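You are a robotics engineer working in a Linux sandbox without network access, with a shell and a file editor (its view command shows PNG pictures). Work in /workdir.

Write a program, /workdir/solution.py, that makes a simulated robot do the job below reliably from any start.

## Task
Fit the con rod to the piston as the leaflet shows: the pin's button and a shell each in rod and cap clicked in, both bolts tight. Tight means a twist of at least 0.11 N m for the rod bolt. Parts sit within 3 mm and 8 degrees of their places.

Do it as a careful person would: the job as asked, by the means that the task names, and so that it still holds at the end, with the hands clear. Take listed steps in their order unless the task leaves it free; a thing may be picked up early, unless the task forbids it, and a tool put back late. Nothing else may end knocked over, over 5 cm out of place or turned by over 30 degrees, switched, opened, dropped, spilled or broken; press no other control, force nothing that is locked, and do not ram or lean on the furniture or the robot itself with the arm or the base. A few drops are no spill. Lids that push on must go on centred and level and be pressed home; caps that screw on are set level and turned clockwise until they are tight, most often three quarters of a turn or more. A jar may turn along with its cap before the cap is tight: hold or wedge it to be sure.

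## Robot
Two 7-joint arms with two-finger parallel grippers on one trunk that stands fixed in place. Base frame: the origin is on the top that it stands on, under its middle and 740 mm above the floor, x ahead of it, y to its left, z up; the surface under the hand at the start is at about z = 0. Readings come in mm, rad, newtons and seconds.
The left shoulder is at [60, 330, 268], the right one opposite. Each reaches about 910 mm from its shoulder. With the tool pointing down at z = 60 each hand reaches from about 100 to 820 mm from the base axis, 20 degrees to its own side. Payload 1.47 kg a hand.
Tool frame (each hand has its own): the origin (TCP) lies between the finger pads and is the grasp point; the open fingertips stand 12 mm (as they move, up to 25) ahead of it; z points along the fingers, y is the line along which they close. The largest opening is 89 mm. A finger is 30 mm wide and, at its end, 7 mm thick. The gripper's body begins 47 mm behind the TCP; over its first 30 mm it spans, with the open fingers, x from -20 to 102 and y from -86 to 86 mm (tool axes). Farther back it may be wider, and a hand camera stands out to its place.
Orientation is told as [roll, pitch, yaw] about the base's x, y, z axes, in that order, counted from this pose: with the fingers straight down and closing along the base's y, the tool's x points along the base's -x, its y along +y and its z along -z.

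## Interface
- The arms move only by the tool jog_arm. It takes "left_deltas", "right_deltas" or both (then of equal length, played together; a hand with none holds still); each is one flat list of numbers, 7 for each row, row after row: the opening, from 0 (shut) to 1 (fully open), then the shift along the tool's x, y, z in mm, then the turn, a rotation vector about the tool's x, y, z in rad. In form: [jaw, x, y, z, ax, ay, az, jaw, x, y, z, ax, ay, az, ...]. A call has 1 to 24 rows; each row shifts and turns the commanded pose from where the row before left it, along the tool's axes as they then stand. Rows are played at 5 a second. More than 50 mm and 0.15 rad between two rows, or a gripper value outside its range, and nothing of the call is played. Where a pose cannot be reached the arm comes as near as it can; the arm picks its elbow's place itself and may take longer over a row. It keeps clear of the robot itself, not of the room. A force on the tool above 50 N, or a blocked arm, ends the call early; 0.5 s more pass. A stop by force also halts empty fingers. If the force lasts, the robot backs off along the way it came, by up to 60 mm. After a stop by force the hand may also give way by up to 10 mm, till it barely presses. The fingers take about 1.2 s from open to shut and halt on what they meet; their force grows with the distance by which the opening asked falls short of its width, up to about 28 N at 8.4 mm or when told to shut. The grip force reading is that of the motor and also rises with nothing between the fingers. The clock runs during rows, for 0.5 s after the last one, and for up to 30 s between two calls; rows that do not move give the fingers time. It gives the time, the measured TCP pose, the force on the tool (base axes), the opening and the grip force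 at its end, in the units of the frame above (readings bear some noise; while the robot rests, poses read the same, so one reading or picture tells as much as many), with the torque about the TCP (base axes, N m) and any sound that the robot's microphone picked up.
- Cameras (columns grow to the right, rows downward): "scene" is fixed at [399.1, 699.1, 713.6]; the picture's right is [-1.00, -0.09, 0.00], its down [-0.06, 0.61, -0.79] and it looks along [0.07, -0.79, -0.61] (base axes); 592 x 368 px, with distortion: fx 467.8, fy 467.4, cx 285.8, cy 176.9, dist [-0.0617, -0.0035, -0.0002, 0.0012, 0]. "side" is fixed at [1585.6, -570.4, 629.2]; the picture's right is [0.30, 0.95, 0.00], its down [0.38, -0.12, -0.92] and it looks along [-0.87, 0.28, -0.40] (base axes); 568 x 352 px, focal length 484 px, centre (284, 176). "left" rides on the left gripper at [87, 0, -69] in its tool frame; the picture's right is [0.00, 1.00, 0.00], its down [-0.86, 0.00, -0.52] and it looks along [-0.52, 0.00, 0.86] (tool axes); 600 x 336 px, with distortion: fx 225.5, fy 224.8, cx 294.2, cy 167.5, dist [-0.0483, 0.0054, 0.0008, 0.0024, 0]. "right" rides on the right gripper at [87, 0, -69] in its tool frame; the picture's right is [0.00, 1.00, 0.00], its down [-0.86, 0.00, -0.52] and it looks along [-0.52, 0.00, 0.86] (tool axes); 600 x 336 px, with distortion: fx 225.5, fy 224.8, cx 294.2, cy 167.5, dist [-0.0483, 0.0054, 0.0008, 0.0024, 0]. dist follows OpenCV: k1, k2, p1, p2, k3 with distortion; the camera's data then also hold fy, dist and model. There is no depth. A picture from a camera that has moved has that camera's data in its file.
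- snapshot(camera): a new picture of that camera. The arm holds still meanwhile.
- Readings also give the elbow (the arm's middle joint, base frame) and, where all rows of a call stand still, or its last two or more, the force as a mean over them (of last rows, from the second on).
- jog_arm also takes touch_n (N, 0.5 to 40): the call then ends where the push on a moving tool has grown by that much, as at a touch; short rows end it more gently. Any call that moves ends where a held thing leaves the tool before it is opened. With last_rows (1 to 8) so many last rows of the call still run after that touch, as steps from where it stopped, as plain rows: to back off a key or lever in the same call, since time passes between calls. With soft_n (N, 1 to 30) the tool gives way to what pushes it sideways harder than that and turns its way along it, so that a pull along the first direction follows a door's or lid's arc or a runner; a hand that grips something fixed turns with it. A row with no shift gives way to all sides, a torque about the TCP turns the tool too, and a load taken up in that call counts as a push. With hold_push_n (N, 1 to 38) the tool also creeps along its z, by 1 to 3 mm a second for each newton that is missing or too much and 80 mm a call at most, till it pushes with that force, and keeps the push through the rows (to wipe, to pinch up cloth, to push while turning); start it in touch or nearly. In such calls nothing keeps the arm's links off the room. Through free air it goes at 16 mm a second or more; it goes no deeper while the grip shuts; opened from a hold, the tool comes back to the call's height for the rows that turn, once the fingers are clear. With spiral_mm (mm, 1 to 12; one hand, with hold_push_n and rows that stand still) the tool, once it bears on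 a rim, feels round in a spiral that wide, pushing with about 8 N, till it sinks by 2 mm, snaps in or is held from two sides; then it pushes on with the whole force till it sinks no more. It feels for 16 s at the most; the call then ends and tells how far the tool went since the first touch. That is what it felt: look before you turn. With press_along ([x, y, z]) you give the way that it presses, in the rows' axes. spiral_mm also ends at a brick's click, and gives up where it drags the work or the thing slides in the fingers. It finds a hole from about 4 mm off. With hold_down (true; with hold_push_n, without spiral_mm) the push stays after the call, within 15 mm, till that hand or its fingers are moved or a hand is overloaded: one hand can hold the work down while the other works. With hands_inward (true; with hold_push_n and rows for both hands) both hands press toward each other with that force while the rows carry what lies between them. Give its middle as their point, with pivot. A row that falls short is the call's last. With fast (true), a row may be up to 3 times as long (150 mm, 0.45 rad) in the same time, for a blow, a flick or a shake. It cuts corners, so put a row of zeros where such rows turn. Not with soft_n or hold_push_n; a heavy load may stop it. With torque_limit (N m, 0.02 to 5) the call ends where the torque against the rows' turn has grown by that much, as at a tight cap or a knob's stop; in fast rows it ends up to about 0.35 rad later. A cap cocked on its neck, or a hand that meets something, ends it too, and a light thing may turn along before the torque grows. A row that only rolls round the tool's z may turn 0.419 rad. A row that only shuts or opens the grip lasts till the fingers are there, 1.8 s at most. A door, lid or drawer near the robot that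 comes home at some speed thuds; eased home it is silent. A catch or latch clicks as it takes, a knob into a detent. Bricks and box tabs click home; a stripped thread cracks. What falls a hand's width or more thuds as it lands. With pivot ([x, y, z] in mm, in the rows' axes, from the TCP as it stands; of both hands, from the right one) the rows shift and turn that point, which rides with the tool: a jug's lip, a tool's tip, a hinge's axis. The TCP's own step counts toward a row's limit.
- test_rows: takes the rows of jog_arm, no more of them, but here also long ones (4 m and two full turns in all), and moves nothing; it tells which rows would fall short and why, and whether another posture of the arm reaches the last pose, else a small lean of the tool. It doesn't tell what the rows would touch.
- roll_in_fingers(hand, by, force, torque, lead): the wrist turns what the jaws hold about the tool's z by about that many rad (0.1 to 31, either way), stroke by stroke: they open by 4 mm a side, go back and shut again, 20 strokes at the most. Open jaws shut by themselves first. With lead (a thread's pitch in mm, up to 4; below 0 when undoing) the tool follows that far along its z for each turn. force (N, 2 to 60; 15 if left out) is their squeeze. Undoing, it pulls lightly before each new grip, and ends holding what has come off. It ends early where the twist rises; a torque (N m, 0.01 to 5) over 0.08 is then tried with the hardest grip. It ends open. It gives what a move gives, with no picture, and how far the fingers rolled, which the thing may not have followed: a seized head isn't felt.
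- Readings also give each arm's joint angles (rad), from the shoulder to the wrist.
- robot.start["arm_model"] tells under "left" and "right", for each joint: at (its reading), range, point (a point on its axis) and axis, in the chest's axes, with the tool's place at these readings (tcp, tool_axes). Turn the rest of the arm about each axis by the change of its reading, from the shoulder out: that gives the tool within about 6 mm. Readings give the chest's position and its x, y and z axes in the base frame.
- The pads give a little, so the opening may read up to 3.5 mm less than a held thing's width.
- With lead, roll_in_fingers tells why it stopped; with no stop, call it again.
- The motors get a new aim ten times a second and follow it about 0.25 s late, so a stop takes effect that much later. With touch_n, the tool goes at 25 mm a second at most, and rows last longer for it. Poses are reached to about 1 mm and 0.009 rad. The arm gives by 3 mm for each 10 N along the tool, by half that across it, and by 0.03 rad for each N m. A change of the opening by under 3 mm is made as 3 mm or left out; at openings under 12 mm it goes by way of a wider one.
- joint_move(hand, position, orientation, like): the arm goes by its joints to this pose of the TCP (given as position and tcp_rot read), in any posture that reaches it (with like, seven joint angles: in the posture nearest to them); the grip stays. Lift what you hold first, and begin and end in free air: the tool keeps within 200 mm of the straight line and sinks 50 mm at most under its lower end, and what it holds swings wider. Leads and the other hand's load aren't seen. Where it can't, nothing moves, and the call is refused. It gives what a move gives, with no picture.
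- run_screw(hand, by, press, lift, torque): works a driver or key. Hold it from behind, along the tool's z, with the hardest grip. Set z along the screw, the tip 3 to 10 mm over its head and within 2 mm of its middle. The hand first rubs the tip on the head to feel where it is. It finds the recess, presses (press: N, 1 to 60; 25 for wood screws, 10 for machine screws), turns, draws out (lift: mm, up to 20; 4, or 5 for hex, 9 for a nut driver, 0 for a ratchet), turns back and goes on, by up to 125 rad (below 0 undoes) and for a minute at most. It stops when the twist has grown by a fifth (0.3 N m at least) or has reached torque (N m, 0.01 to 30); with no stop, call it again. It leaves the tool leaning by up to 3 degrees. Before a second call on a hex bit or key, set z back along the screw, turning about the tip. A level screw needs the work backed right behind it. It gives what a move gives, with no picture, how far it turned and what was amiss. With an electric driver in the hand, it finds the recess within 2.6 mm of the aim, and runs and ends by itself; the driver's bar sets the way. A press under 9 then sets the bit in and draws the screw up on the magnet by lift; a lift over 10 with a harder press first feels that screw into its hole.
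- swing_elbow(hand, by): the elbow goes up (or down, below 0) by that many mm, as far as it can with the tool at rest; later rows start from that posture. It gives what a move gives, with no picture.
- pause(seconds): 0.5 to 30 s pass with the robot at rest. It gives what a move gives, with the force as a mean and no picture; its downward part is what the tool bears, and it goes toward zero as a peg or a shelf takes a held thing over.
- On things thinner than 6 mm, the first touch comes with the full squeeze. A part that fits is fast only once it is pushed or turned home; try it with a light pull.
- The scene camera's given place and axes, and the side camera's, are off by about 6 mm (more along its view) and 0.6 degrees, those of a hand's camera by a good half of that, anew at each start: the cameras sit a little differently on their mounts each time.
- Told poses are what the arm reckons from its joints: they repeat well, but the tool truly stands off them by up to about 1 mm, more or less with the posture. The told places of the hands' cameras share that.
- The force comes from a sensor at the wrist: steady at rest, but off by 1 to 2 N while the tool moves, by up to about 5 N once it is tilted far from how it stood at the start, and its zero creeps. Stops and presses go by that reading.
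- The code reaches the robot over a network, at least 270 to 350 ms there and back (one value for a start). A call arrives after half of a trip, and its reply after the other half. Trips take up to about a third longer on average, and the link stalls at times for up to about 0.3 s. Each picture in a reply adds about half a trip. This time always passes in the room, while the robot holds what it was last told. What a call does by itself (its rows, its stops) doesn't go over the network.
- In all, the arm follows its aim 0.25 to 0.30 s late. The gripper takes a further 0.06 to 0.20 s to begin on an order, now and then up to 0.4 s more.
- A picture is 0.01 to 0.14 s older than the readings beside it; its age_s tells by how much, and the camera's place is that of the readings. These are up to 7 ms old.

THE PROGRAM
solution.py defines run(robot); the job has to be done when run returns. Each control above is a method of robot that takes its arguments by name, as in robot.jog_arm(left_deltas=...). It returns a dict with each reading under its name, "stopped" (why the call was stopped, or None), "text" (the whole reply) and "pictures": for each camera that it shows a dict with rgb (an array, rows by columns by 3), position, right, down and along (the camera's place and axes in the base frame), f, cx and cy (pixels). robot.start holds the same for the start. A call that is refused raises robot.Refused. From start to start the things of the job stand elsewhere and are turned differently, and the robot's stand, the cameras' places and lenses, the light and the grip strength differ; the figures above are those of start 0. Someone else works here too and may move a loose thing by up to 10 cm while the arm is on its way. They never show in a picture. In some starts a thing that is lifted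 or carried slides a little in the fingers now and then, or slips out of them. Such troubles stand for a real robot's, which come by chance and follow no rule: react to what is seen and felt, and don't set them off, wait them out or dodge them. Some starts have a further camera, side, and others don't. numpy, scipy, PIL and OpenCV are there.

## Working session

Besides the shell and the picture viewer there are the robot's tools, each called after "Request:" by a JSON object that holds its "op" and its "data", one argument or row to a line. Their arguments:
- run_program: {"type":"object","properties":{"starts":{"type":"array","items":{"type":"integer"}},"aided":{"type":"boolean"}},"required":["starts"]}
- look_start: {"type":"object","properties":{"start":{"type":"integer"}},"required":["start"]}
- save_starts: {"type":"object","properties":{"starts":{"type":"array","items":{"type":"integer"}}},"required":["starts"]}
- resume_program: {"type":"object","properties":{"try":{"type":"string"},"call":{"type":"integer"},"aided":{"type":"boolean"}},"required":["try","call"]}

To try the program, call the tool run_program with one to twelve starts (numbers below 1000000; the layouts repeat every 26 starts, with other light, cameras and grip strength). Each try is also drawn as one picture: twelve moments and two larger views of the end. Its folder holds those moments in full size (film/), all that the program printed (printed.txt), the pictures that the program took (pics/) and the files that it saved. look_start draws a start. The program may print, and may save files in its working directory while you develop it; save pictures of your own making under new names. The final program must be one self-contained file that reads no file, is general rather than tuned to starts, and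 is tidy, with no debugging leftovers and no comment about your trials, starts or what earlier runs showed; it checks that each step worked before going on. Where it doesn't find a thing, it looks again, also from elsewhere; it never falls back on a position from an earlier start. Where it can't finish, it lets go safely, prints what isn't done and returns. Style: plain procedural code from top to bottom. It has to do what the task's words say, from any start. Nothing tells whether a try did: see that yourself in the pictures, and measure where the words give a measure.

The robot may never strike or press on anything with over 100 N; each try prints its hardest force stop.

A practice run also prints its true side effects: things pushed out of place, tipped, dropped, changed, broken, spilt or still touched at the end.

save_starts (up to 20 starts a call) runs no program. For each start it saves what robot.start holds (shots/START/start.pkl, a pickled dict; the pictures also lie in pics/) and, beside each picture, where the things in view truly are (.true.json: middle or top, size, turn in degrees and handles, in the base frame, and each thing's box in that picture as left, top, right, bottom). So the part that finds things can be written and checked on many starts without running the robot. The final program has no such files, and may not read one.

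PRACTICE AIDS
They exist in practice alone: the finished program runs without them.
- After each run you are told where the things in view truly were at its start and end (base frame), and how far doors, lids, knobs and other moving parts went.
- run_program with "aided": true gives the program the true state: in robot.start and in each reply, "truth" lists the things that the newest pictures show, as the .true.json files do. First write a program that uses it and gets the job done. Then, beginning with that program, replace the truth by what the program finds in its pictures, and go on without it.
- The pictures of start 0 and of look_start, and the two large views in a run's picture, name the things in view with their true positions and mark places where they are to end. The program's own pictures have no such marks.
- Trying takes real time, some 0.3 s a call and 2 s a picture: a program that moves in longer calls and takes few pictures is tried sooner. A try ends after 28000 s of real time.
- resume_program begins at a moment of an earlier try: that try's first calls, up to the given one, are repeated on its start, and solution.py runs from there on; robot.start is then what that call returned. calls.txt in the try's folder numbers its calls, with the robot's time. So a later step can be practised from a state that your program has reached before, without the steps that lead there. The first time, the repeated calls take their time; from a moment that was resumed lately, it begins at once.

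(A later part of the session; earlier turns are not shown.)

```bash
cd /workdir && cat src/10_kin.py src/20_world.py src/30_motion.py
```

```text
import numpy as np
import cv2
from scipy.spatial.transform import Rotation
from scipy.spatial.distance import cdist
from scipy import ndimage

# ----------------------------------------------------------------------------------------------
# Geometry helpers. Poses are 4 x 4 matrices, lengths are in mm.
# ----------------------------------------------------------------------------------------------
EX, EY, EZ = np.eye(3)
DOWN = np.diag([-1.0, 1.0, -1.0])
HANDS = ("left", "right")
OTHER = {"left": "right", "right": "left"}
rad = np.radians
norm = np.linalg.norm


def unit(v):
    v = np.asarray(v, float)
    return v / np.maximum(norm(v, axis=-1, keepdims=True), 1e-12)


def rot(vector):
    return Rotation.from_rotvec(np.asarray(vector, float)).as_matrix()


def rotvec(R):
    return Rotation.from_matrix(R).as_rotvec()


def frame(p=(0, 0, 0), R=None):
    T = np.eye(4)
    T[:3, 3] = p
    if R is not None:
        T[:3, :3] = R
    return T


def shift(x=0.0, y=0.0, z=0.0):
    return frame((x, y, z))


def turn(axis, angle):
    return frame(R=rot(unit(axis) * angle))


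def inv(T):
    return frame(-T[:3, :3].T @ T[:3, 3], T[:3, :3].T)


def apply(T, points):
    return np.asarray(points, float) @ T[:3, :3].T + T[:3, 3]


def moved(T, offset):
    return frame(T[:3, 3] + offset, T[:3, :3])


def axes(z, y):
    """The rotation with this z axis whose y axis lies nearest to y."""
    z = unit(z)
    x = unit(np.cross(y, z))
    return np.stack([x, np.cross(z, x), z], axis=1)


def heading(angle):
    return np.array([np.cos(angle), np.sin(angle), 0.0])


def gap_between(A, B):
    return norm(A[:3, 3] - B[:3, 3]), norm(rotvec(A[:3, :3].T @ B[:3, :3]))


def blend(A, B, s):
    R = A[:3, :3] @ rot(s * rotvec(A[:3, :3].T @ B[:3, :3]))
    return frame((1 - s) * A[:3, 3] + s * B[:3, 3], R)


# ----------------------------------------------------------------------------------------------
# Arm kinematics. Joint vectors are in the right arm's sense; MIRROR converts the left arm's.
# ----------------------------------------------------------------------------------------------
MIRROR = {"left": np.array([-1.0, 1, -1, 1, -1, 1, -1]), "right": np.ones(7)}
SHOULDER = {"left": np.array([60.0, 330, 268]), "right": np.array([60.0, -330, 268])}
UPPER_ARM = np.array([52.5, 0, 293.0])
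FOREARM = np.array([-77.5, 0, 342.5])
WRIST = np.array([-76.0, 0, 246.8])
FLANGE_TO_TOOL = np.diag([-1.0, -1.0, 1.0])
Q_LOW = np.array([-3.054, -2.024, -3.054, -0.052, -3.054, -1.658, -3.054])
Q_HIGH = np.array([3.054, 2.059, 3.054, 3.159, 3.054, 3.106, 3.054])


def about(axis, angles):
    """Rotations about y (axis 1) or z (axis 2) for an array of angles."""
    c, s = np.cos(angles), np.sin(angles)
    R = np.zeros(np.shape(angles) + (3, 3))
    i, j = (2, 0) if axis == 1 else (0, 1)
    R[..., axis, axis] = 1
    R[..., i, i] = R[..., j, j] = c
    R[..., i, j], R[..., j, i] = -s, s
    return R


def links(hand, q):
    """Rotations and origins of the seven links for joint vectors q (n x 7); the last is the tool."""
    R, Rs = np.eye(3), []
    for i, axis in enumerate((2, 1, 2, 1, 2, 1, 2)):
        R = R @ about(axis, q[:, i])
        Rs.append(R)
    Rs[6] = Rs[6] @ FLANGE_TO_TOOL
    shoulder = np.broadcast_to(SHOULDER[hand], (len(q), 3))
    elbow = shoulder + Rs[2] @ UPPER_ARM
    wrist = elbow + Rs[3] @ FOREARM
    return Rs, [shoulder, shoulder, shoulder, elbow, wrist, wrist, wrist + Rs[5] @ WRIST]


def tool_pose(hand, q):
    Rs, ps = links(hand, np.asarray(q)[None])
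    return frame(ps[6][0], Rs[6][0])


def postures(hand, T, count=48):
    """All joint vectors that reach the tool pose T, sampled over the last joint."""
    q7 = np.linspace(Q_LOW[6] + 0.05, Q_HIGH[6] - 0.05, count)
    R6 = T[:3, :3] @ FLANGE_TO_TOOL @ about(2, -q7)
    reach = T[:3, 3] - R6 @ WRIST - SHOULDER[hand]
    a, b = norm(UPPER_ARM), norm(FOREARM)
    bend = (norm(reach, axis=1) ** 2 - a * a - b * b) / (2 * a * b)
    straight = np.arctan2(UPPER_ARM[0], UPPER_ARM[2]) - np.arctan2(FOREARM[0], FOREARM[2])
    q4 = straight + np.arccos(np.clip(bend, -1, 1))
    local = unit(UPPER_ARM + about(1, q4) @ FOREARM)
    lean = q4 - np.arctan2(local[:, 0], local[:, 2])
    w, y6 = unit(reach), R6[:, :, 1]
    along = np.sum(w * y6, axis=1)
    e1 = unit(y6 - along[:, None] * w)
    c = -along / np.tan(lean) / np.sqrt(np.maximum(1 - along ** 2, 1e-12))
    valid = (np.abs(bend) < 1) & (np.abs(c) < 1)
    found = []
    for side in (1, -1):
        n = c[:, None] * e1 + side * np.sqrt(np.maximum(1 - c * c, 0))[:, None] * np.cross(w, e1)
        R3 = np.stack([n, np.cross(w, n), w], axis=2) @ about(1, lean - q4)
        R56 = np.swapaxes(R3 @ about(1, q4), 1, 2) @ R6
        q5 = np.arctan2(-R56[:, 0, 1], R56[:, 1, 1])
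        q6 = np.arctan2(-R56[:, 2, 0], R56[:, 2, 2])
        for s in (1, -1):
            q1 = np.arctan2(s * R3[:, 1, 2], s * R3[:, 0, 2])
            q2 = s * np.arccos(np.clip(R3[:, 2, 2], -1, 1))
            q3 = np.arctan2(s * R3[:, 2, 1], -s * R3[:, 2, 0])
            found.append(np.stack([q1, q2, q3, q4, q5, q6, q7], axis=1)[valid])
    q = np.concatenate(found)
    return q[joint_room(q) > 0.03]


def joint_room(q):
    return np.minimum(q - Q_LOW, Q_HIGH - q).min(axis=-1)


def follow(hand, q, T):
    """Where the joints q (n x 7) go when the tool is led to a nearby pose T by the least motion."""
    for _ in range(3):
        Rs, ps = links(hand, q)
        spin = np.stack([Rs[i][:, :, a] for i, a in enumerate((2, 1, 2, 1, 2, 1, 2))], axis=1)
        arm = ps[6][:, None] - np.stack(ps, axis=1)
        J = np.swapaxes(np.concatenate([np.cross(spin, arm) / 300, spin], axis=2), 1, 2)
        twist = 0.5 * np.cross(Rs[6], T[:3, :3][None], axis=1).sum(axis=2)
        error = np.concatenate([(T[:3, 3] - ps[6]) / 300, twist], axis=1)
        step = np.linalg.solve(J @ np.swapaxes(J, 1, 2) + 1e-4 * np.eye(6), error[:, :, None])
        q = q + (np.swapaxes(J, 1, 2) @ step)[:, :, 0]
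    return q, norm(error, axis=1) < 0.004


# ----------------------------------------------------------------------------------------------
# What the arms must keep clear of. An obstacle is an upright rounded box: (pose, half size, radius).
# ----------------------------------------------------------------------------------------------
S = {}  # everything that is known about the robot and the bench during a run


def block(T, low, high):
    low, high = np.array(low, float), np.array(high, float)
    return T @ frame((low + high) / 2), np.abs(high - low) / 2, 0.0


def drum(T, radius, low, high):
    return T @ shift(z=(low + high) / 2), np.array([0, 0, (high - low) / 2]), float(radius)


def robot_obstacles():
    world, mast = np.eye(4), shift(-8, 0, 100) @ turn(EY, rad(-13))
    found = {"mast": [drum(world, 46, 0, 48), drum(world, 36, 48, 88), block(world, (-92, -24, 84), (72, 24, 110)),
                      drum(mast, 22, 0, 900), block(mast, (-60, -90, 640), (70, 90, 900))]}
    for hand in HANDS:
        foot = frame(SHOULDER[hand] * [1, 1, 0])
        found[hand + " pedestal"] = [drum(foot, 65, 0, 14), drum(foot, 47, 0, 215), block(foot, (-95, -15, 20), (0, 15, 60))]
    return found


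def bench_obstacles(F):
    """The fixture and what is fixed to the bench with it; F is the fixture's pose."""
    posts = [block(F, (-96, -56, 0), (96, 56, 16))]
    for s in (-1, 1):
        posts += [block(F, (s * 55, -15.5, 0), (s * 71, 15.5, 170)), block(F, (s * 30, -15.5, 162), (s * 60, 15.5, 170)),
                  block(F, (s * 32, -18, 170), (s * 72, 18, 182.5))]
    piston = [drum(F, 49, 0, 22), drum(F, 42, 0, 37), block(F, (-30, -33, 0), (30, 45, 70)),
              block(F, (-42, -32, 0), (-27, 32, 78)), block(F, (27, -32, 0), (42, 32, 78))]
    holders = [block(F, (164, -94, 0), (196, -66, 22)), block(F, (180, 35, 0), (322, 65, 5)),
               drum(F @ shift(197, 50), 11, 0, 18), drum(F @ shift(250, 50), 10, 0, 40), drum(F @ shift(300, 50), 10, 0, 40),
               block(F, (-432, 32, 0), (-277, 48, 14))]
    return {"posts": posts, "piston": piston, "holders": holders, "wall": [block(F, (-1500, 535, -10), (1500, 700, 1500))]}


def distances(points, obstacles):
    """Signed distance from each point (... x 3) to the nearest of the obstacles."""
    flat = points.reshape(-1, 3).astype(np.float32)
    nearest = np.full(len(flat), 200.0, np.float32)
    low, high = flat.min(axis=0), flat.max(axis=0)
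    for T, half, radius in obstacles:
        span = np.abs(T[:3, :3]) @ (half + [radius, radius, 0]) + 110
        if np.any(T[:3, 3] - span > high) or np.any(T[:3, 3] + span < low):
            continue
        x, y, z = np.abs(T[:3, :3].T.astype(np.float32) @ (flat - T[:3, 3].astype(np.float32)).T) - half[:, None].astype(np.float32)
        side = np.hypot(np.maximum(x, 0), np.maximum(y, 0)) + np.minimum(np.maximum(x, y), 0) - radius
        nearest = np.minimum(nearest, np.hypot(np.maximum(side, 0), np.maximum(z, 0)) + np.minimum(np.maximum(side, z), 0))
    return nearest.reshape(points.shape[:-1])


def obstacles(skip=()):
    return [solid for name, solids in S["obstacles"].items() if name not in skip for solid in solids]


def tip(gap):
    """How far the fingertips stand ahead of the TCP at this opening."""
    return -30 + np.sqrt(55.0 ** 2 - (gap / 2 - 8.9) ** 2)


def gripper_balls(gap):
    """Balls (x, y, z, radius) in the tool frame that cover the gripper and its camera."""
    y, z = gap / 2, tip(gap)
    elbow = np.array([np.interp(gap, (0, 24, 89), (39, 49, 73)), np.interp(gap, (0, 24, 89), (-45, -50, -68))])
    joint = np.array([y + 11, z - 46])
    balls = []
    for s in (-1, 1):
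        balls += [(x, s * (y + 3.2), z - d, 3.2) for x in (-12, -4, 4, 12) for d in (3, 10, 18, 26, 35)]
        balls += [(x, s * (y + 8), z - d, 4) for x in (-6, 6) for d in (14, 23, 32)]
        balls += [(x, s * joint[0], joint[1], 8) for x in (-8, 8)]
        balls += [(0, s * p[0], p[1], 10) for p in (elbow, (2 * elbow + joint) / 3, (elbow + 2 * joint) / 3)]
        balls += [(x, s * 38, -60, 17) for x in (-5, 15)] + [(4, s * 27, -88, 31), (2, s * 18, -122, 37)]
        balls += [(-44, s * 9, d, 16) for d in (-92, -112)] + [(x, s * 7, d, 15) for x, d in ((88, -88), (96, -79))]
    balls += [(5, s * 12, -70, 26) for s in (-1, 1)]
    return np.array(balls + [(48, 0, -114, 10), (66, 0, -102, 10), (0, 0, -160, 41)], float)


ARM_BALLS = np.array([(0, 0, 0, -10, 54), (0, 0, 62, 0, 54), (1, 0, 55, 75, 56), (1, 0, 5, 135, 56), (2, 15, 0, 220, 54),
                      (3, 0, 40, 0, 56), (3, 0, -40, 0, 56), (3, -50, 0, 40, 58), (3, -77, 0, 105, 48), (3, -77, 0, 165, 45),
                      (4, 0, 0, -115, 46), (4, 0, 0, -60, 52), (5, 0, 22, 0, 46), (5, 0, -22, 0, 46), (5, -40, 0, 5, 46),
                      (5, -76, 0, 0, 44), (5, -76, 0, 45, 41)], float)


def arm_balls(hand, q):
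    """Centres of the balls that cover the arm at joint vectors q, and the tool's rotations and places."""
    Rs, ps = links(hand, q)
    side = np.array([1, MIRROR[hand][0], 1])
    return np.stack([ps[int(b[0])] + Rs[int(b[0])] @ (b[1:4] * side) for b in ARM_BALLS], axis=1), Rs[6], ps[6]


def whole_arm(hand):
    """Balls that cover an arm as it stands, with its gripper and what that holds."""
    centres, R, p = arm_balls(hand, joints(hand)[None])
    tool = tool_balls(hand)
    return np.concatenate([np.c_[centres[0], ARM_BALLS[:, 4]], np.c_[tool[:, :3] @ R[0].T + p[0], tool[:, 3]]])


def tool_balls(hand):
    """A coarse cover of the gripper as it is, with its load."""
    balls = gripper_balls(reading(hand, "finger_gap"))
    fingers = [(0, s * (reading(hand, "finger_gap") / 2 + 4), z, 19) for s in (-1, 1) for z in (12, -12)]
    return np.concatenate([balls[balls[:, 3] >= 10], fingers, S["load"][hand]])


def apart(centres, radii, balls):
    """Least gap between sets of balls (n x m x 3, m) and other balls (k x 4), for each of the n sets."""
    gaps = cdist(centres.reshape(-1, 3), balls[:, :3]) - balls[:, 3]
    return (gaps.min(axis=1).reshape(centres.shape[:2]) - radii).min(axis=1)


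def arm_room(hand, q, other=None):
    """Clearance of the links at joint vectors q from the bench, the rest of the robot and each other."""
    centres, R, p = arm_balls(hand, q)
    radii = ARM_BALLS[:, 4]
    room = np.minimum(distances(centres, obstacles([hand + " pedestal"])), centres[:, :, 2]) - radii
    room[:, :2] += 30
    own = distances(centres[:, 7:], S["obstacles"][hand + " pedestal"]) - radii[7:]
    hand_balls = np.array([(0, 0, 0, 35), (0, 25, -70, 42), (0, -25, -70, 42), (0, 0, -130, 50), (92, 0, -83, 24)], float)
    far = np.concatenate([centres[:, 10:], p[:, None] + hand_balls[:, :3] @ np.swapaxes(R, 1, 2)], axis=1)
    gaps = norm(far[:, :, None] - centres[:, None, :12], axis=3) - np.r_[radii[10:], hand_balls[:, 3]][:, None] - radii[:12]
    folded = np.minimum(gaps[:, :, :4].min(axis=(1, 2)), gaps[:, 7:, 4:].min(axis=(1, 2))) + 8
    room = np.minimum(np.minimum(room.min(axis=1), own.min(axis=1)), folded)
    return room if other is None else np.minimum(room, apart(centres, radii, other))


def tool_room(poses, balls, skip=(), other=None):
    """Clearance of balls that ride on the tool at these poses: from obstacles, and from the bench top."""
    poses = np.asarray(poses)
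    centres = poses[:, None, :3, 3] + balls[:, :3] @ np.swapaxes(poses[:, :3, :3], 1, 2)
    room = (distances(centres, obstacles(skip)) - balls[:, 3]).min(axis=1)
    if other is not None:
        room = np.minimum(room, apart(centres, balls[:, 3], other))
    return room, (centres[:, :, 2] - balls[:, 3]).min(axis=1)


def reading(hand, name):
    return S["reply"][hand + "_" + name]


def joints(hand):
    return np.array(reading(hand, "joint angles")) * MIRROR[hand]


# ----------------------------------------------------------------------------------------------
# Moving the arms
# ----------------------------------------------------------------------------------------------
FULL_GAP = 89.0
RANDOM = np.random.default_rng(0)


class Trouble(Exception):
    """A step did not work and has to be looked at again."""


def pose(hand):
    return frame(reading(hand, "position"), Rotation.from_euler("xyz", reading(hand, "tcp_rot")).as_matrix() @ DOWN)


def force(hand):
    return np.array(reading(hand, "contact_force"))


def call(name, **given):
    S["reply"] = getattr(S["robot"], name)(**given)
    return S["reply"]


def rest(seconds=0.5):
    call("pause", seconds=seconds)


def commanded(hand):
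    """The pose that the hand was last told, or the measured one if a stop has changed that."""
    aim, now = S["aim"][hand], pose(hand)
    off, askew = gap_between(aim, now)
    return frame(aim[:3, 3] if off < 1.0 else now[:3, 3], aim[:3, :3] if askew < 0.011 else now[:3, :3])


def rows_between(hand, A, B, step, twist=0.12):
    distance, angle = gap_between(A, B)
    count = max(1, int(np.ceil(max(distance / step, angle / twist))))
    stations = [blend(A, B, s) for s in np.linspace(0, 1, count + 1)]
    steps = [inv(a) @ b for a, b in zip(stations, stations[1:])]
    return [np.r_[S["jaw"][hand], D[:3, 3], rotvec(D[:3, :3])] for D in steps]


def play(hand, rows, **options):
    """Plays rows and tells why they stopped, or None."""
    for first in range(0, len(rows), 24):
        stopped = call("jog_arm", **{hand + "_deltas": np.ravel(rows[first:first + 24]).tolist()}, **options)["stopped"]
        if stopped:
            S["aim"][hand] = pose(hand)
            return stopped
    return None


def line(hand, *poses, step=20.0, **options):
    """Leads the tool straight through the poses and tells why it stopped, or None."""
    path = [commanded(hand), *poses]
    S["aim"][hand] = poses[-1]
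    return play(hand, [row for A, B in zip(path, path[1:]) for row in rows_between(hand, A, B, step)], **options)


def glide(hand, *poses, step=20.0):
    """A straight move through free air, which has to arrive."""
    stopped = line(hand, *poses, step=step)
    if stopped or gap_between(pose(hand), poses[-1])[0] > 4:
        raise Trouble(f"the {hand} hand did not arrive ({stopped})")


def settle(hand, T, point=(0, 0, 0)):
    """Trims the hand's place until a point that rides on it stands where the pose T puts it."""
    for _ in range(2):
        error = apply(T, point) - apply(pose(hand), point)
        if not 0.35 < norm(error) < 4:
            return
        play(hand, [np.r_[S["jaw"][hand], error @ T[:3, :3], 0, 0, 0]])


def set_gap(hand, gap):
    """Drives the fingers to an opening and gives the opening that they came to."""
    S["jaw"][hand] = float(np.clip(gap / FULL_GAP, 0, 1))
    play(hand, [np.r_[S["jaw"][hand], np.zeros(6)]] * 2)
    return reading(hand, "finger_gap")


def dense(poses, step, twist):
    found = [poses[0]]
    for A, B in zip(poses, poses[1:]):
        distance, angle = gap_between(A, B)
        count = max(1, int(np.ceil(max(distance / step, angle / twist))))
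        found += [blend(A, B, s) for s in np.linspace(0, 1, count + 1)[1:]]
    return found


def course(hand, poses, start=None):
    """Costs and postures at the first pose from which the arm can lead the tool through all of them, best first."""
    other = S["parked"][OTHER[hand]]
    first = q = postures(hand, poses[0], 72) if start is None else start[None]
    cost = np.zeros(len(q))
    for T in dense(poses, 45, 0.25):
        if not len(q):
            break
        q, arrived = follow(hand, q, T)
        room, free = arm_room(hand, q, other), joint_room(q)
        strain = (2 * np.maximum(1 - room / 40, 0) ** 2 + 2 * np.maximum(1 - free / 0.45, 0) ** 2
                  + 3 * np.maximum(1.0 - q[:, 3], 0) + 3 * np.maximum(0.35 - np.abs(np.sin(q[:, 5])), 0)
                  + np.maximum(1 - (links(hand, q)[1][3][:, 2] - 200) / 250, 0))
        good = arrived & (room > 0) & (free > 0.06)
        first, q, cost = first[good], q[good], np.maximum(cost, strain)[good]
    cost = cost + 0.04 * np.abs(first - joints(hand)).sum(axis=1)
    order = np.argsort(cost)
    return cost[order], first[order]


def joint_path(hand, goal):
    """Joint vectors that lead from where the arm stands to the goal with room to spare, or None."""
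    other, balls = whole_arm(OTHER[hand]), tool_balls(hand)

    def rooms(q):
        Rs, ps = links(hand, q)
        poses = np.tile(np.eye(4), (len(q), 1, 1))
        poses[:, :3, :3], poses[:, :3, 3] = Rs[6], ps[6]
        return arm_room(hand, q, other), np.minimum(*tool_room(poses, balls, other=other)), ps[6]

    ends = np.array([joints(hand), goal])
    arm_ends, tool_ends, places = rooms(ends)

    def reach(a, b):
        """The share of the way from a to b that is free."""
        shares = np.linspace(0, 1, int(np.abs(b - a).max() / 0.035) + 2)
        q = a + shares[:, None] * (b - a)
        arm, tool, place = rooms(q)
        bad = arm < np.minimum((arm_ends - 1 + 10 * np.abs(q[:, None] - ends).max(axis=2)).min(axis=1), 12)
        bad |= tool < np.minimum((tool_ends - 2 + 0.2 * cdist(place, places)).min(axis=1), 35)
        return shares[max(bad.argmax() - 3, 0)] if bad.any() else 1.0

    trees = [[[q]] for q in ends]
    for tree in trees:
        for _ in range(4):
            q = tree[-1][-1]
            raised, arrived = follow(hand, q[None], moved(tool_pose(hand, q), 60 * EZ))
            if arrived[0] and joint_room(raised[0]) > 0.03 and reach(q, raised[0]) == 1:
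                tree.append(tree[-1] + [raised[0]])
    path = next((a + b[::-1] for a in trees[0] for b in trees[1] if reach(a[-1], b[-1]) == 1), None)
    for attempt in range(500):
        if path:
            break
        aim = ends[0] + RANDOM.uniform() * (ends[1] - ends[0]) + RANDOM.normal(size=7) * (0.5 + attempt / 200)
        aim, grown = np.clip(aim, Q_LOW + 0.1, Q_HIGH - 0.1), {}
        for side in (attempt % 2, 1 - attempt % 2):
            branch = min(trees[side], key=lambda b: norm(b[-1] - aim))
            share = reach(branch[-1], aim)
            if share == 0:
                break
            aim = branch[-1] + share * (aim - branch[-1])
            grown[side] = branch + [aim]
            trees[side].append(grown[side])
        if len(grown) == 2 and share == 1:
            path = grown[0] + grown[1][-2::-1]
    short = path and [path[0]]
    while path and len(path) > 1:
        path = path[next(i for i in range(len(path) - 1, 0, -1) if i == 1 or reach(path[0], path[i]) == 1):]
        short.append(path[0])
    return short


def swing(hand, a, b, depth=0):
    """One straight stretch in joint space, in pieces that the robot takes as they are."""
    places = links(hand, a + np.linspace(0, 1, 9)[:, None] * (b - a))[1][6]
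    bulge = norm(places - np.linspace(places[0], places[-1], 9), axis=1).max()
    if np.abs(b - a).max() < 2.0 and bulge < 110 and places[:, 2].min() > min(places[0, 2], places[-1, 2]) - 25:
        T = tool_pose(hand, b)
        try:
            call("joint_move", hand=hand, position=T[:3, 3].tolist(), like=(b * MIRROR[hand]).tolist(),
                 orientation=Rotation.from_matrix(T[:3, :3] @ DOWN).as_euler("xyz").tolist())
            S["aim"][hand] = T
            return not S["reply"]["stopped"] and np.abs(joints(hand) - b).max() < 0.45
        except S["robot"].Refused:
            if depth >= 2:
                return False
    return swing(hand, a, (a + b) / 2, depth + 1) and swing(hand, (a + b) / 2, b, depth + 1)


def go(hand, choices):
    """Takes the arm through free air to the first of these postures that it finds a way to."""
    for goal in choices[:12:3]:
        path = joint_path(hand, goal)
        if path and all(swing(hand, a, b) for a, b in zip(path, path[1:]) if np.abs(b - a).max() > 0.004):
            return
    raise Trouble(f"the {hand} arm found no way")
```

```bash
cd /workdir && cat src/40_fit.py src/50_grasp.py dev.py tools/lib.py
```

```text
# ----------------------------------------------------------------------------------------------
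# Shapes, and fitting their edges to pictures. A shape is a set of prisms with points on their edges.
# ----------------------------------------------------------------------------------------------
ALONG_X = frame(R=np.array([[0.0, 0, 1], [1, 0, 0], [0, 1, 0]]))  # for prisms drawn in (y, z)
ALONG_Y = frame(R=np.array([[1.0, 0, 0], [0, 0, -1], [0, 1, 0]]))  # for prisms drawn in (x, z)


def arc(radius, first, last, centre=(0, 0), step=15):
    angles = rad(np.linspace(first, last, int(np.ceil(abs(last - first) / step)) + 1))
    return np.add(centre, radius * np.c_[np.cos(angles), np.sin(angles)])


def circle(radius, centre=(0, 0), step=15):
    return arc(radius, 0, 360, centre, step)[:-1]


def prism(T, low, high, outline, *holes):
    """The outline with its holes, drawn out from low to high along the z axis of T."""
    loops = []
    for loop, sense in [(outline, 1)] + [(hole, -1) for hole in holes]:
        loop = np.array(loop, float)
        area = np.sum(loop[:, 0] * np.roll(loop[:, 1], -1) - loop[:, 1] * np.roll(loop[:, 0], -1))
        loops.append(loop if area * sense > 0 else loop[::-1])
    return {"T": T, "low": min(low, high), "high": max(low, high), "loops": loops,
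            "a": np.concatenate(loops), "b": np.concatenate([np.roll(loop, -1, axis=0) for loop in loops])}


def cuboid(xs, ys, zs):
    return prism(np.eye(4), *zs, [(xs[0], ys[0]), (xs[1], ys[0]), (xs[1], ys[1]), (xs[0], ys[1])])


def tube(low, high, radius, bore=0, centre=(0, 0)):
    return prism(np.eye(4), low, high, circle(radius, centre), *([circle(bore, centre)] if bore else []))


def placed(T, prisms):
    return [{**p, "T": T @ p["T"]} for p in prisms]


def within(p, xy):
    """Which points lie inside the outline of a prism."""
    a, b = p["a"], p["b"]
    spans = (a[:, 1] > xy[:, 1:]) != (b[:, 1] > xy[:, 1:])
    slope = (b[:, 0] - a[:, 0]) / np.where(a[:, 1] == b[:, 1], 1, b[:, 1] - a[:, 1])
    return np.sum(spans & (xy[:, :1] < a[:, 0] + (xy[:, 1:] - a[:, 1]) * slope), axis=1) % 2 == 1


def buried(prisms, points):
    inside = np.zeros(len(points), bool)
    for p in prisms:
        local = apply(inv(p["T"]), points)
        near = (local[:, 2] > p["low"]) & (local[:, 2] < p["high"])
        inside[near] |= within(p, local[near, :2])
    return inside


def hidden(prisms, points, eye):
    """Which points the prisms hide from an eye."""
    covered = np.zeros(len(points), bool)
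    for p in prisms:
        back = inv(p["T"])
        local = apply(back, points)
        ray = apply(back, eye) - local
        ends = np.sort((np.array([p["low"], p["high"]]) - local[:, 2:]) / (ray[:, 2:] + 1e-9), axis=1).clip(0, 1)
        start, end = local[:, :2] + ends[:, :1] * ray[:, :2], local[:, :2] + ends[:, 1:] * ray[:, :2]
        near = (~covered & (ends[:, 0] < ends[:, 1]) & (np.maximum(start, end) > p["a"].min(axis=0)).all(axis=1)
                & (np.minimum(start, end) < p["a"].max(axis=0)).all(axis=1))
        if near.any():
            start, way, side = start[near], (end - start)[near], p["b"] - p["a"]
            dx, dy = p["a"][:, 0] - start[:, :1], p["a"][:, 1] - start[:, 1:]
            cross = way[:, :1] * side[:, 1] - way[:, 1:] * side[:, 0] + 1e-12
            s, t = (dx * side[:, 1] - dy * side[:, 0]) / cross, (dx * way[:, 1:] - dy * way[:, :1]) / cross
            covered[near] = ((s > 0) & (s < 1) & (t >= 0) & (t < 1)).any(axis=1) | within(p, start)
    return covered


def shape(prisms, spacing=1.5):
    """Prisms with points on their edges: each with the edge's direction and the normals of its two faces."""
    rows = []
    for p in prisms:
        own, length = [], p["high"] - p["low"]
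        count = max(1, int(length / spacing))
        levels = p["low"] + (np.arange(count) + 0.5) / count * length
        for loop in p["loops"]:
            sides = np.c_[np.roll(loop, -1, axis=0) - loop, np.zeros(len(loop))]
            ways = unit(sides)
            normals = np.cross(ways, EZ)
            for i, corner in enumerate(loop):
                count = max(1, int(norm(sides[i]) / spacing))
                for level, face in ((p["low"], -EZ), (p["high"], EZ)):
                    own += [[np.r_[corner, level] + sides[i] * (k + 0.5) / count, ways[i], normals[i], face] for k in range(count)]
                own += [[np.r_[corner, level], EZ, normals[i - 1], normals[i]] for level in levels]
        own = np.array(own) @ p["T"][:3, :3].T
        own[:, 0] += p["T"][:3, 3]
        rows.append(own)
    rows = np.concatenate(rows)
    rows = rows[np.random.default_rng(0).permutation(len(rows))]
    sharp = np.sum(rows[:, 2] * rows[:, 3], axis=1) < 0.75
    aside = 0.2 * (rows[:, 2] - rows[:, 3])
    seam = sharp & (buried(prisms, rows[:, 0] + aside) | buried(prisms, rows[:, 0] - aside))
    return {"prisms": prisms, "edges": rows[~seam], "sharp": sharp[~seam]}


def read_picture(picture, camera):
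    """A picture with its camera's pose and lens, ready for fitting."""
    rgb = picture["rgb"].astype(np.float32)
    soft = cv2.GaussianBlur(rgb, (0, 0), 1.0)
    gx, gy = cv2.Sobel(soft, -1, 1, 0, scale=1 / 8), cv2.Sobel(soft, -1, 0, 1, scale=1 / 8)
    xx, xy, yy = (gx * gx).sum(axis=2), (gx * gy).sum(axis=2), (gy * gy).sum(axis=2)
    return {"rgb": rgb, "camera": camera, "slants": np.dstack([xx, xy, yy]) / (xx + yy + 40)[..., None],
            "focal": np.array([picture["f"], picture.get("fy", picture["f"])]), "centre": np.array([picture["cx"], picture["cy"]]),
            "dist": np.array(picture.get("dist", np.zeros(5)))}


def distort(view, xy):
    k1, k2, p1, p2, k3 = view["dist"]
    x, y = xy[..., 0], xy[..., 1]
    r = np.minimum(x * x + y * y, 3.5)
    gain = 1 + r * (k1 + r * (k2 + r * k3))
    return np.stack([x * gain + 2 * p1 * x * y + p2 * (r + 2 * x * x), y * gain + p1 * (r + 2 * y * y) + 2 * p2 * x * y], axis=-1)


def project(view, points):
    """Pixels of points; those behind the camera fall far outside the picture."""
    local = apply(inv(view["camera"]), points)
    xy = np.clip(local[..., :2] / np.maximum(local[..., 2:], 1e-3), -8, 8)
    return distort(view, xy) * view["focal"] + view["centre"]


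def sight(view, pixels, height):
    """Where the rays through pixels meet the level plane at this height."""
    xy = wanted = (np.asarray(pixels, float) - view["centre"]) / view["focal"]
    for _ in range(6):
        xy = xy + wanted - distort(view, xy)
    rays = np.concatenate([xy, np.ones(xy.shape[:-1] + (1,))], axis=-1) @ view["camera"][:3, :3].T
    eye = view["camera"][:3, 3]
    return eye + rays * (height - eye[2]) / np.minimum(rays[..., 2:], -1e-3)


def framed(view, pixels, margin=2):
    return np.all((pixels > margin) & (pixels < np.array(view["rgb"].shape[1::-1]) - 1 - margin), axis=-1)


def sample(image, pixels):
    """Image values at pixels (n x m x 2); zero outside the image."""
    pixels = pixels.astype(np.float32)
    return cv2.remap(image, pixels[..., 0], pixels[..., 1], cv2.INTER_LINEAR)


def silhouette(view, prisms):
    """The pixels that the prisms cover."""
    mask = np.zeros(view["rgb"].shape[:2], np.uint8)
    for p in prisms:
        ends = [np.c_[xy, np.full(len(xy), z)] for xy, z in ((p["a"], p["low"]), (p["b"], p["low"]), (p["b"], p["high"]), (p["a"], p["high"]))]
        points = apply(p["T"], np.stack(ends, axis=1))
        ahead = apply(inv(view["camera"]), points)[..., 2] > 5
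        walls = np.round(project(view, points) * 16).astype(np.int32)
        for wall in walls[ahead.all(axis=1)]:
            cv2.fillConvexPoly(mask, wall, 1, shift=4)
        for end in (0, 3):
            if ahead[:, end].all():
                cv2.fillPoly(mask, np.split(walls[:, end].copy(), np.cumsum([len(loop) for loop in p["loops"]])[:-1]), 1, shift=4)
    return mask


def seen_edges(view, model, T, cover=()):
    """The points on the shape's edges that the view shows, about one in 2 x 2 pixels: places, pixels and normals."""
    eye = apply(inv(T), view["camera"][:3, 3])
    edges = model["edges"]
    facing = np.sum((eye - edges[:, :1]) * edges[:, 2:], axis=2) > 0
    edges = edges[np.where(model["sharp"], facing.any(axis=1), facing[:, 0] != facing[:, 1])]
    pixels = project(view, apply(T, edges[:, 0]))
    inside = framed(view, pixels, 4)
    edges, pixels = edges[inside], pixels[inside]
    lifted = edges[:, 0] + 0.15 * unit(edges[:, 2] + edges[:, 3])
    free = ~hidden(model["prisms"] + placed(inv(T), cover), lifted, eye)
    edges, pixels = edges[free], pixels[free]
    first = np.unique((pixels // 2) @ [1, 1000], return_index=True)[1]
    edges, pixels = edges[first], pixels[first]
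    points = apply(T, edges[:, 0])
    way = unit(project(view, points + 0.1 * edges[:, 1] @ T[:3, :3].T) - pixels)
    return points, pixels, way[:, ::-1] * [1, -1]


def edge_offsets(view, pixels, normals, reach):
    """How far along each normal the picture's nearest edge lies, and how clear it is (0 to 1)."""
    steps = np.arange(-reach - 1.5, reach + 1.51, 0.5)
    line = pixels[:, None] + steps[:, None] * normals[:, None]
    aside = normals[:, None, ::-1] * [1, -1]
    profile = sum(sample(view["rgb"], line + s * aside) for s in (-1, 0, 1)) / 3
    slope = norm(profile[:, 4:] + profile[:, 3:-1] - profile[:, 1:-3] - profile[:, :-4], axis=2) / 3
    before, middle, after, steps = slope[:, :-2], slope[:, 1:-1], slope[:, 2:], steps[3:-3]
    clear = np.where((middle >= before) & (middle > after), middle ** 2 / (middle ** 2 + 100), 0)
    best = np.arange(len(pixels)), np.argmax(np.sqrt(middle) * clear * np.exp(-(steps / reach) ** 2), axis=1)
    fine = 0.25 * (before[best] - after[best]) / np.minimum(before[best] - 2 * middle[best] + after[best], -1e-6)
    return steps[best[1]] + fine.clip(-0.3, 0.3), clear[best]


def freedoms(R, shifts, turns):
    """The ways that a pose may be off: along and about the axes of R, by about so many mm and degrees."""
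    ways = np.zeros((6, 6))
    ways[:3, :3], ways[3:, 3:] = R.T * np.array(shifts)[:, None], R.T * rad(turns)[:, None]
    return ways[np.r_[shifts, turns] > 0]


def fit(sights, T, ways, pivot=(0, 0, 0), search=True):
    """Fits a pose to sights, each a (view, shape, prisms that stand in the way).

    The pose turns about its point `pivot`. Gives it with the share of the shape's edges that were found."""
    middle, amount = apply(T, pivot), np.zeros(len(ways))
    for spread, reach in ([(1.0, 0), (0.3, 0)] if search else []) + [(0, 2.5), (0, 2.0), (0, 1.5), (0, None)]:
        move = amount @ ways
        now = frame(middle + move[:3], rot(move[3:])) @ frame(-middle) @ T
        seen = []
        for view, model, cover in sights:
            points, pixels, normals = seen_edges(view, model, now, cover)
            if len(points):
                speed = ways[:, :3] + np.cross(ways[:, 3:], (points - middle - move[:3])[:, None])
                seen.append((view, pixels, normals, (project(view, points[:, None] + 0.01 * speed) - pixels[:, None]) * 100))
        if sum(len(s[1]) for s in seen) < 8:
            return now, 0.0
        if spread:
            tries = RANDOM.normal(size=(int(1500 * spread), len(ways))) * spread
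            tries[0] = 0
            worth = []
            for view, pixels, normals, motion in seen:
                some = slice(None, None, len(pixels) // 200 + 1)
                x, y = normals[some].T
                slants = sample(view["slants"], pixels[some] + np.tensordot(tries, motion[some], (1, 1)))
                worth.append(np.sum(slants * np.c_[x * x - 0.4 * y * y, 2.8 * x * y, y * y - 0.4 * x * x].astype(np.float32), axis=2))
            amount = amount + tries[np.argmax(np.hstack(worth).mean(axis=1) - 0.006 * np.sum((amount + tries) ** 2, axis=1))]
            continue
        offset, clear = np.hstack([edge_offsets(view, pixels, normals, reach or 1.5) for view, pixels, normals, _ in seen])
        if reach is None:
            return now, float(np.mean(clear * np.exp(-(offset / 0.9) ** 2)))
        J = np.concatenate([np.sum(motion * normals[:, None], axis=2) for _, _, normals, motion in seen])
        step = np.zeros(len(ways))
        for _ in range(4):
            weight = clear / (1 + ((offset - J @ step) / (0.3 * reach)) ** 2) * min(1.0, 150 / len(J))
            step = np.linalg.solve(J.T @ (J * weight[:, None]) + np.eye(len(ways)), J.T @ (weight * offset) - amount)
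        amount = amount + step


# ----------------------------------------------------------------------------------------------
# Choosing a hand and a hold
# ----------------------------------------------------------------------------------------------
def holds(point, closing, lead, depth, width, tilts, margin=8.0):
    """Ways to hold a part: dicts with its pose in the tool frame.

    The fingers close along `closing` on `width`, and come at `point` along `lead`, tilted about the closing
    axis. Their foremost edge or corner ends `depth` beyond that point. All this is in the part's frame."""
    found = []
    for tilt in tilts:
        for side in (1, -1):
            R = axes(rot(closing * rad(tilt)) @ lead, side * closing)
            way = lead @ R
            share = np.clip(way[0] / 0.35, -1, 1)
            corner = np.array([13 * share, 0, tip(width) - 2])
            ahead = 2 + 13 * abs(way[0]) * (1 - abs(share))
            tool = frame(np.asarray(point) + lead * (depth - ahead) - R @ corner, R)
            found.append({"part": inv(tool), "width": width, "open": min(width + 2 * margin, FULL_GAP), "tilt": tilt, "cost": 0.0})
    return found


def spins(count):
    return [turn(EZ, a) for a in np.arange(count) * 2 * np.pi / count]


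def passage(poses, gaps, skip, hand=None):
    """A cost for leading the gripper through the poses with these openings; infinite if it does not fit."""
    stations = dense(poses, 12, 0.1)
    balls = np.concatenate([gripper_balls(gap) for gap in gaps])
    fingers = balls[:, 3] < 5
    near, low = tool_room(stations, balls[fingers], skip)
    wide, body_low = tool_room(stations, balls[~fingers], skip, hand and S["parked"][OTHER[hand]])
    own = distances(np.asarray(stations)[:, None, :3, 3] + balls[:, :3] @ np.swapaxes(np.asarray(stations)[:, :3, :3], 1, 2),
                    sum(robot_obstacles().values(), [])) - balls[:, 3]
    wide = min(wide.min(), body_low.min(), own.min() - 5)
    if near.min() < 0.5 or low.min() < 0.8 or wide < 1.5:
        return np.inf
    return 1.5 * max(1 - near.min() / 6, 0) ** 2 + 2.5 * max(1 - wide / 18, 0) ** 2


def cheapest(hand, options):
    """The best of options (dicts with poses and a cost) for this arm, with its postures, or None."""
    best = None
    for option in sorted(options, key=lambda o: o["cost"]):
        if option["cost"] + 0.3 >= (best["cost"] if best else np.inf):
            break
        cost, q = course(hand, option["poses"])
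        if len(q) and (not best or option["cost"] + cost[0] < best["cost"]):
            best = {**option, "cost": option["cost"] + cost[0], "postures": q, "hand": hand}
    return best

# ---------------- development helpers (not part of the final program)
import time,pickle
np.set_printoptions(precision=2,suppress=True,linewidth=170)
CAM_NOM=frame([87.,0,-69],Rotation.from_matrix(np.array([[0,1,0],[-0.8555,0,-0.5179],[-0.5179,0,0.8555]]).T).as_matrix())
def tr(name,r=None): return [t for t in (r or S['reply']).get('truth',[]) if name in t['name']]
def show(name,tag=''):
    for t in tr(name): print('   TRUTH',tag,t['name'],apply(inv(S['F']),t['centre']).round(1),'yaw',t['yaw'],'tilt',t['tilt'])
def st(h,tag=''):
    print('  ',tag,'pos',apply(inv(S['F']),pose(h)[:3,3]).round(1),'f',(force(h)@S['F'][:3,:3]).round(1),'gap',reading(h,'finger_gap'),'t',S['reply']['clock'],'|',(S['reply']['stopped'] or '')[:60].replace('the force on the tool changed by','TOUCH'),'|',[l for l in S['reply']['text'].split('\n') if not l.startswith(('clock','left_','right_','chest','left joints','right joints','stopped'))])
def xinit(robot,F=None):
    S.update(robot=robot,reply=robot.start,load={h:np.zeros((0,4)) for h in HANDS})
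    S['jaw']={h:(reading(h,'finger_gap')/89 if reading(h,'finger_force')<5 else 0.0) for h in HANDS}
    S['aim']={h:pose(h) for h in HANDS}
    S['F']=F if F is not None else frame([382.3,-183.8,0],rot(EZ*rad(135)))
    S['obstacles']={**robot_obstacles(),**bench_obstacles(S['F'])}
    S['obstacles']['leaflet']=[block(frame([357,-551,0],rot(EZ*rad(137))),(-210,-97,0),(210,97,265))]
    S['parked']={h:whole_arm(h) for h in HANDS}
def goto(h,*poses):
    S['parked']={k:whole_arm(k) for k in HANDS}
    r=tool_room(list(poses),tool_balls(h),other=S['parked'][OTHER[h]])
    if min(r[0].min(),r[1].min())<8: raise Trouble(f'goal collides {r}')
    c,q=course(h,list(poses))
    if not len(q): raise Trouble('no posture')
    go(h,q)
def xsnap(cam,tag=''):
    r=S['robot'].snapshot(camera=cam); S['n']=S.get('n',0)+1
    if 'truth' in r: S['reply']={**S['reply'],'truth':r['truth']}
    pickle.dump(dict(pic=r['pictures'][cam],tag=tag,cam=cam,pose={h:pose(h) for h in HANDS},gap={h:reading(h,'finger_gap') for h in HANDS},truth=r.get('truth')),open('s%03d_%s.pkl'%(S['n'],tag),'wb'))
def xcam(tg,az,el,d,flip=False):
    a,e=rad(az),rad(el); hz=heading(a); dirv=hz*np.cos(e)+EZ*np.sin(e); up=EZ*np.cos(e)-hz*np.sin(e)
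    return frame(np.array(tg)+dirv*d,axes(-dirv,-up if flip else up))@inv(CAM_NOM)
def choose(hs,Ts,Gs,pre,skip=(),hands=HANDS):
    best=None; S['parked']={k:whole_arm(k) for k in HANDS}
    for H in hs:
        picks=[];places=[]
        for T in Ts:
            P=T@inv(H['part'])
            if P[2,2]>-0.25: continue
            poses=[P@shift(z=-80),P,moved(P,70*EZ)]
            picks.append(dict(poses=poses,cost=passage(poses,(H['open'],),skip)+0.5*(1+P[2,2])))
        for G in Gs:
            P=G@inv(H['part'])
            if P[2,2]>0.05: continue
            poses=[moved(P,o) for o in pre]+[P]
            places.append(dict(poses=poses,cost=passage(poses,(H['width']+6,),skip)+0.5*(1+P[2,2])))
        for h in hands:
            a=cheapest(h,picks); b=a and cheapest(h,places)
            if b and (not best or a['cost']+b['cost']<best[0]): best=(a['cost']+b['cost'],h,H,a,b)
    print('choose',best and (round(best[0],2),best[1],best[2]['tilt'],best[2]['part'][:3,3]))
    return best[1:]
def xpick(h,H,a,tag):
    go(h,a['postures']); xsnap(h,tag+'_look'); set_gap(h,H['open']); glide(h,a['poses'][1]); settle(h,a['poses'][1]); st(h,'at part')
    set_gap(h,0); st(h,'shut'); glide(h,a['poses'][2]); st(h,'lifted'); xsnap(h,tag+'_held')
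def still(h,n=3): return [np.r_[S['jaw'][h],np.zeros(6)]]*n
def nudge(h,d,n=1,**k): return play(h,[np.r_[S['jaw'][h],np.array(d,float)@pose(h)[:3,:3],0,0,0]]*n,**k)
PARK={'left':frame([350,400,400],DOWN),'right':frame([350,-420,420],DOWN)}
def park(h):
    if gap_between(pose(h),PARK[h])[0]>20: goto(h,PARK[h])
import pickle,json,sys,os,glob,time
for f in sorted(glob.glob('/workdir/src/[1-5]*.py')): exec(compile(open(f).read(),f,'exec'))
np.set_printoptions(precision=2,suppress=True,linewidth=170)
def camT(p): return frame(p['position'],Rotation.from_matrix(np.stack([p['right'],p['down'],p['along']],1)).as_matrix())
def ld(pat):
    f=glob.glob(pat if pat.startswith(('/','runs')) else 'runs/%s_*/s%s*.pkl'%tuple(pat.split(':')))[0]
    d=pickle.load(open(f,'rb')); d['name']=f; return d
def draw(view,items,scale=3,g=0.7,crop=None,pad=25):
    im=(255*(view['rgb'][:,:,::-1]/255.).clip(0,1)**g).astype(np.uint8)
    px=[seen_edges(view,m,T,c)[1] for m,T,c in items]
    if crop is None:
        a=np.concatenate(px) if px and sum(map(len,px)) else np.array([[0,0],[600,336]]); crop=[*np.maximum(a.min(0)-pad,0).astype(int),*(a.max(0)+pad).astype(int)]
    im=cv2.resize(im[crop[1]:crop[3],crop[0]:crop[2]],None,fx=scale,fy=scale,interpolation=cv2.INTER_CUBIC)
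    for k,p in enumerate(px):
        for x,y in (p-crop[:2]+0.5)*scale: cv2.circle(im,(int(x),int(y)),0 if scale<3 else 1,[(0,0,255),(0,255,255),(255,0,255),(255,255,0)][k%4],-1)
    return im
def label(im,t): cv2.putText(im,t,(2,12),0,0.42,(0,0,0),3); cv2.putText(im,t,(2,12),0,0.42,(0,255,255),1); return im
def sheet(ims,out,width=1900):
    rows=[[]]
    for i in ims:
        if rows[-1] and sum(j.shape[1]+3 for j in rows[-1])+i.shape[1]>width: rows.append([])
        rows[-1].append(i)
    def hcat(ims):
        h=max(i.shape[0] for i in ims); return np.hstack([np.pad(i,((0,h-i.shape[0]),(0,3),(0,0))) for i in ims])
    rows=[hcat(r) for r in rows]; w=max(r.shape[1] for r in rows)
    cv2.imwrite(out,np.vstack([np.pad(r,((0,3),(0,w-r.shape[1]),(0,0))) for r in rows]))
def vec2T(x): return frame(x[:3],rot(np.array(x[3:6])))
def T2vec(T): return np.r_[T[:3,3],np.degrees(rotvec(T[:3,:3]))]
F0=frame([382.3,-183.8,0],rot(EZ*rad(135)))
from scipy.spatial import cKDTree
from scipy.optimize import least_squares
NOM=frame([86.9,0,-69.2],rot(rad([-24.4,-24.4,87.6])))
def adjust(P,sig,obs,rounds=(3,2.5,2,1.5),quiet=False):
    """P: dict of numbers; sig: prior sigma of the free ones; obs: list of (view, f) with f(P)->(camera, model, T, cover)"""
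    names=list(sig); x0=np.array([P[n] for n in names],float); sg=np.array([sig[n] for n in names]); x=x0.copy()
    for reach in rounds:
        cur={**P,**dict(zip(names,x))}; Js=[];rs=[];ws=[]
        for v,f in obs:
            used=set()
            class Spy(dict):
                def __getitem__(s,k): used.add(k); return dict.__getitem__(s,k)
            C,m,T,cov=f(Spy(cur)); v['camera']=C; pts,px,n=seen_edges(v,m,T,cov)
            if len(pts)<5: continue
            off,cl=edge_offsets(v,px,n,reach); J=np.zeros((len(px),len(names)))
            loc=apply(inv(T),pts); i0=cKDTree(m['edges'][:,0]).query(loc)[1]; tang=m['edges'][i0,1]
            key=np.c_[loc,0.7*(m['edges'][i0,2]+m['edges'][i0,3])]
            for j,nm in enumerate(names):
                if nm not in used: continue
                e=min(0.05,sg[j]*0.1); C2,m2,T2,_=f({**cur,nm:cur[nm]+e}); v['camera']=C2
                if m2 is m: l2=loc
                else:
                    dd,i=cKDTree(np.c_[m2['edges'][:,0],0.7*(m2['edges'][:,2]+m2['edges'][:,3])]).query(key); dl=m2['edges'][i,0]-loc; dl-=np.sum(dl*tang,1)[:,None]*tang
                    dl[norm(dl,axis=1)>4*e]=0; l2=loc+dl
                J[:,j]=np.sum((project(v,apply(T2,l2))-px)*n,1)/e
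            v['camera']=C; Js.append(J); rs.append(off); ws.append(cl*min(1,150/len(cl)))
        J=np.concatenate(Js)*sg; r=np.concatenate(rs); w0=np.concatenate(ws); st=np.zeros(len(x))
        for _ in range(5):
            w=w0/(1+((r-J@st)/(0.3*reach))**2); H=J.T@(J*w[:,None])+np.eye(len(x)); st=np.linalg.solve(H,J.T@(w*r)-(x-x0)/sg)
        x=x+st*sg
    sd=np.sqrt(np.diag(np.linalg.inv(H)))*sg
    if not quiet: print('  '.join(f'{n}={a:.2f}±{b:.2f}' for n,a,b in zip(names,x,sd) if not n.startswith('_')), 'rms',np.sqrt(np.sum(w*r*r)/w.sum()).round(2))
    return {**P,**dict(zip(names,x))}
_cache={}
def cached(fn,*a,spacing=1.5):
    k=(fn.__name__,)+tuple(a)
    if k not in _cache:
        if len(_cache)>400: _cache.clear()
        _cache[k]=shape(fn(*a),spacing)
    return _cache[k]
def six(P,k): return frame([P[k+str(i)] for i in range(3)],rot(rad([P[k+str(i)] for i in range(3,6)])))
def add6(P,sig,k,st,sr,val=(0,)*6):
    for i,s in enumerate(list(np.broadcast_to(st,3))+list(np.broadcast_to(sr,3))):
        P[k+str(i)]=val[i]
        if s>0: sig[k+str(i)]=s
def mountP(P,k): D=six(P,k); return frame(NOM[:3,3]+D[:3,3],D[:3,:3]@NOM[:3,:3])
```

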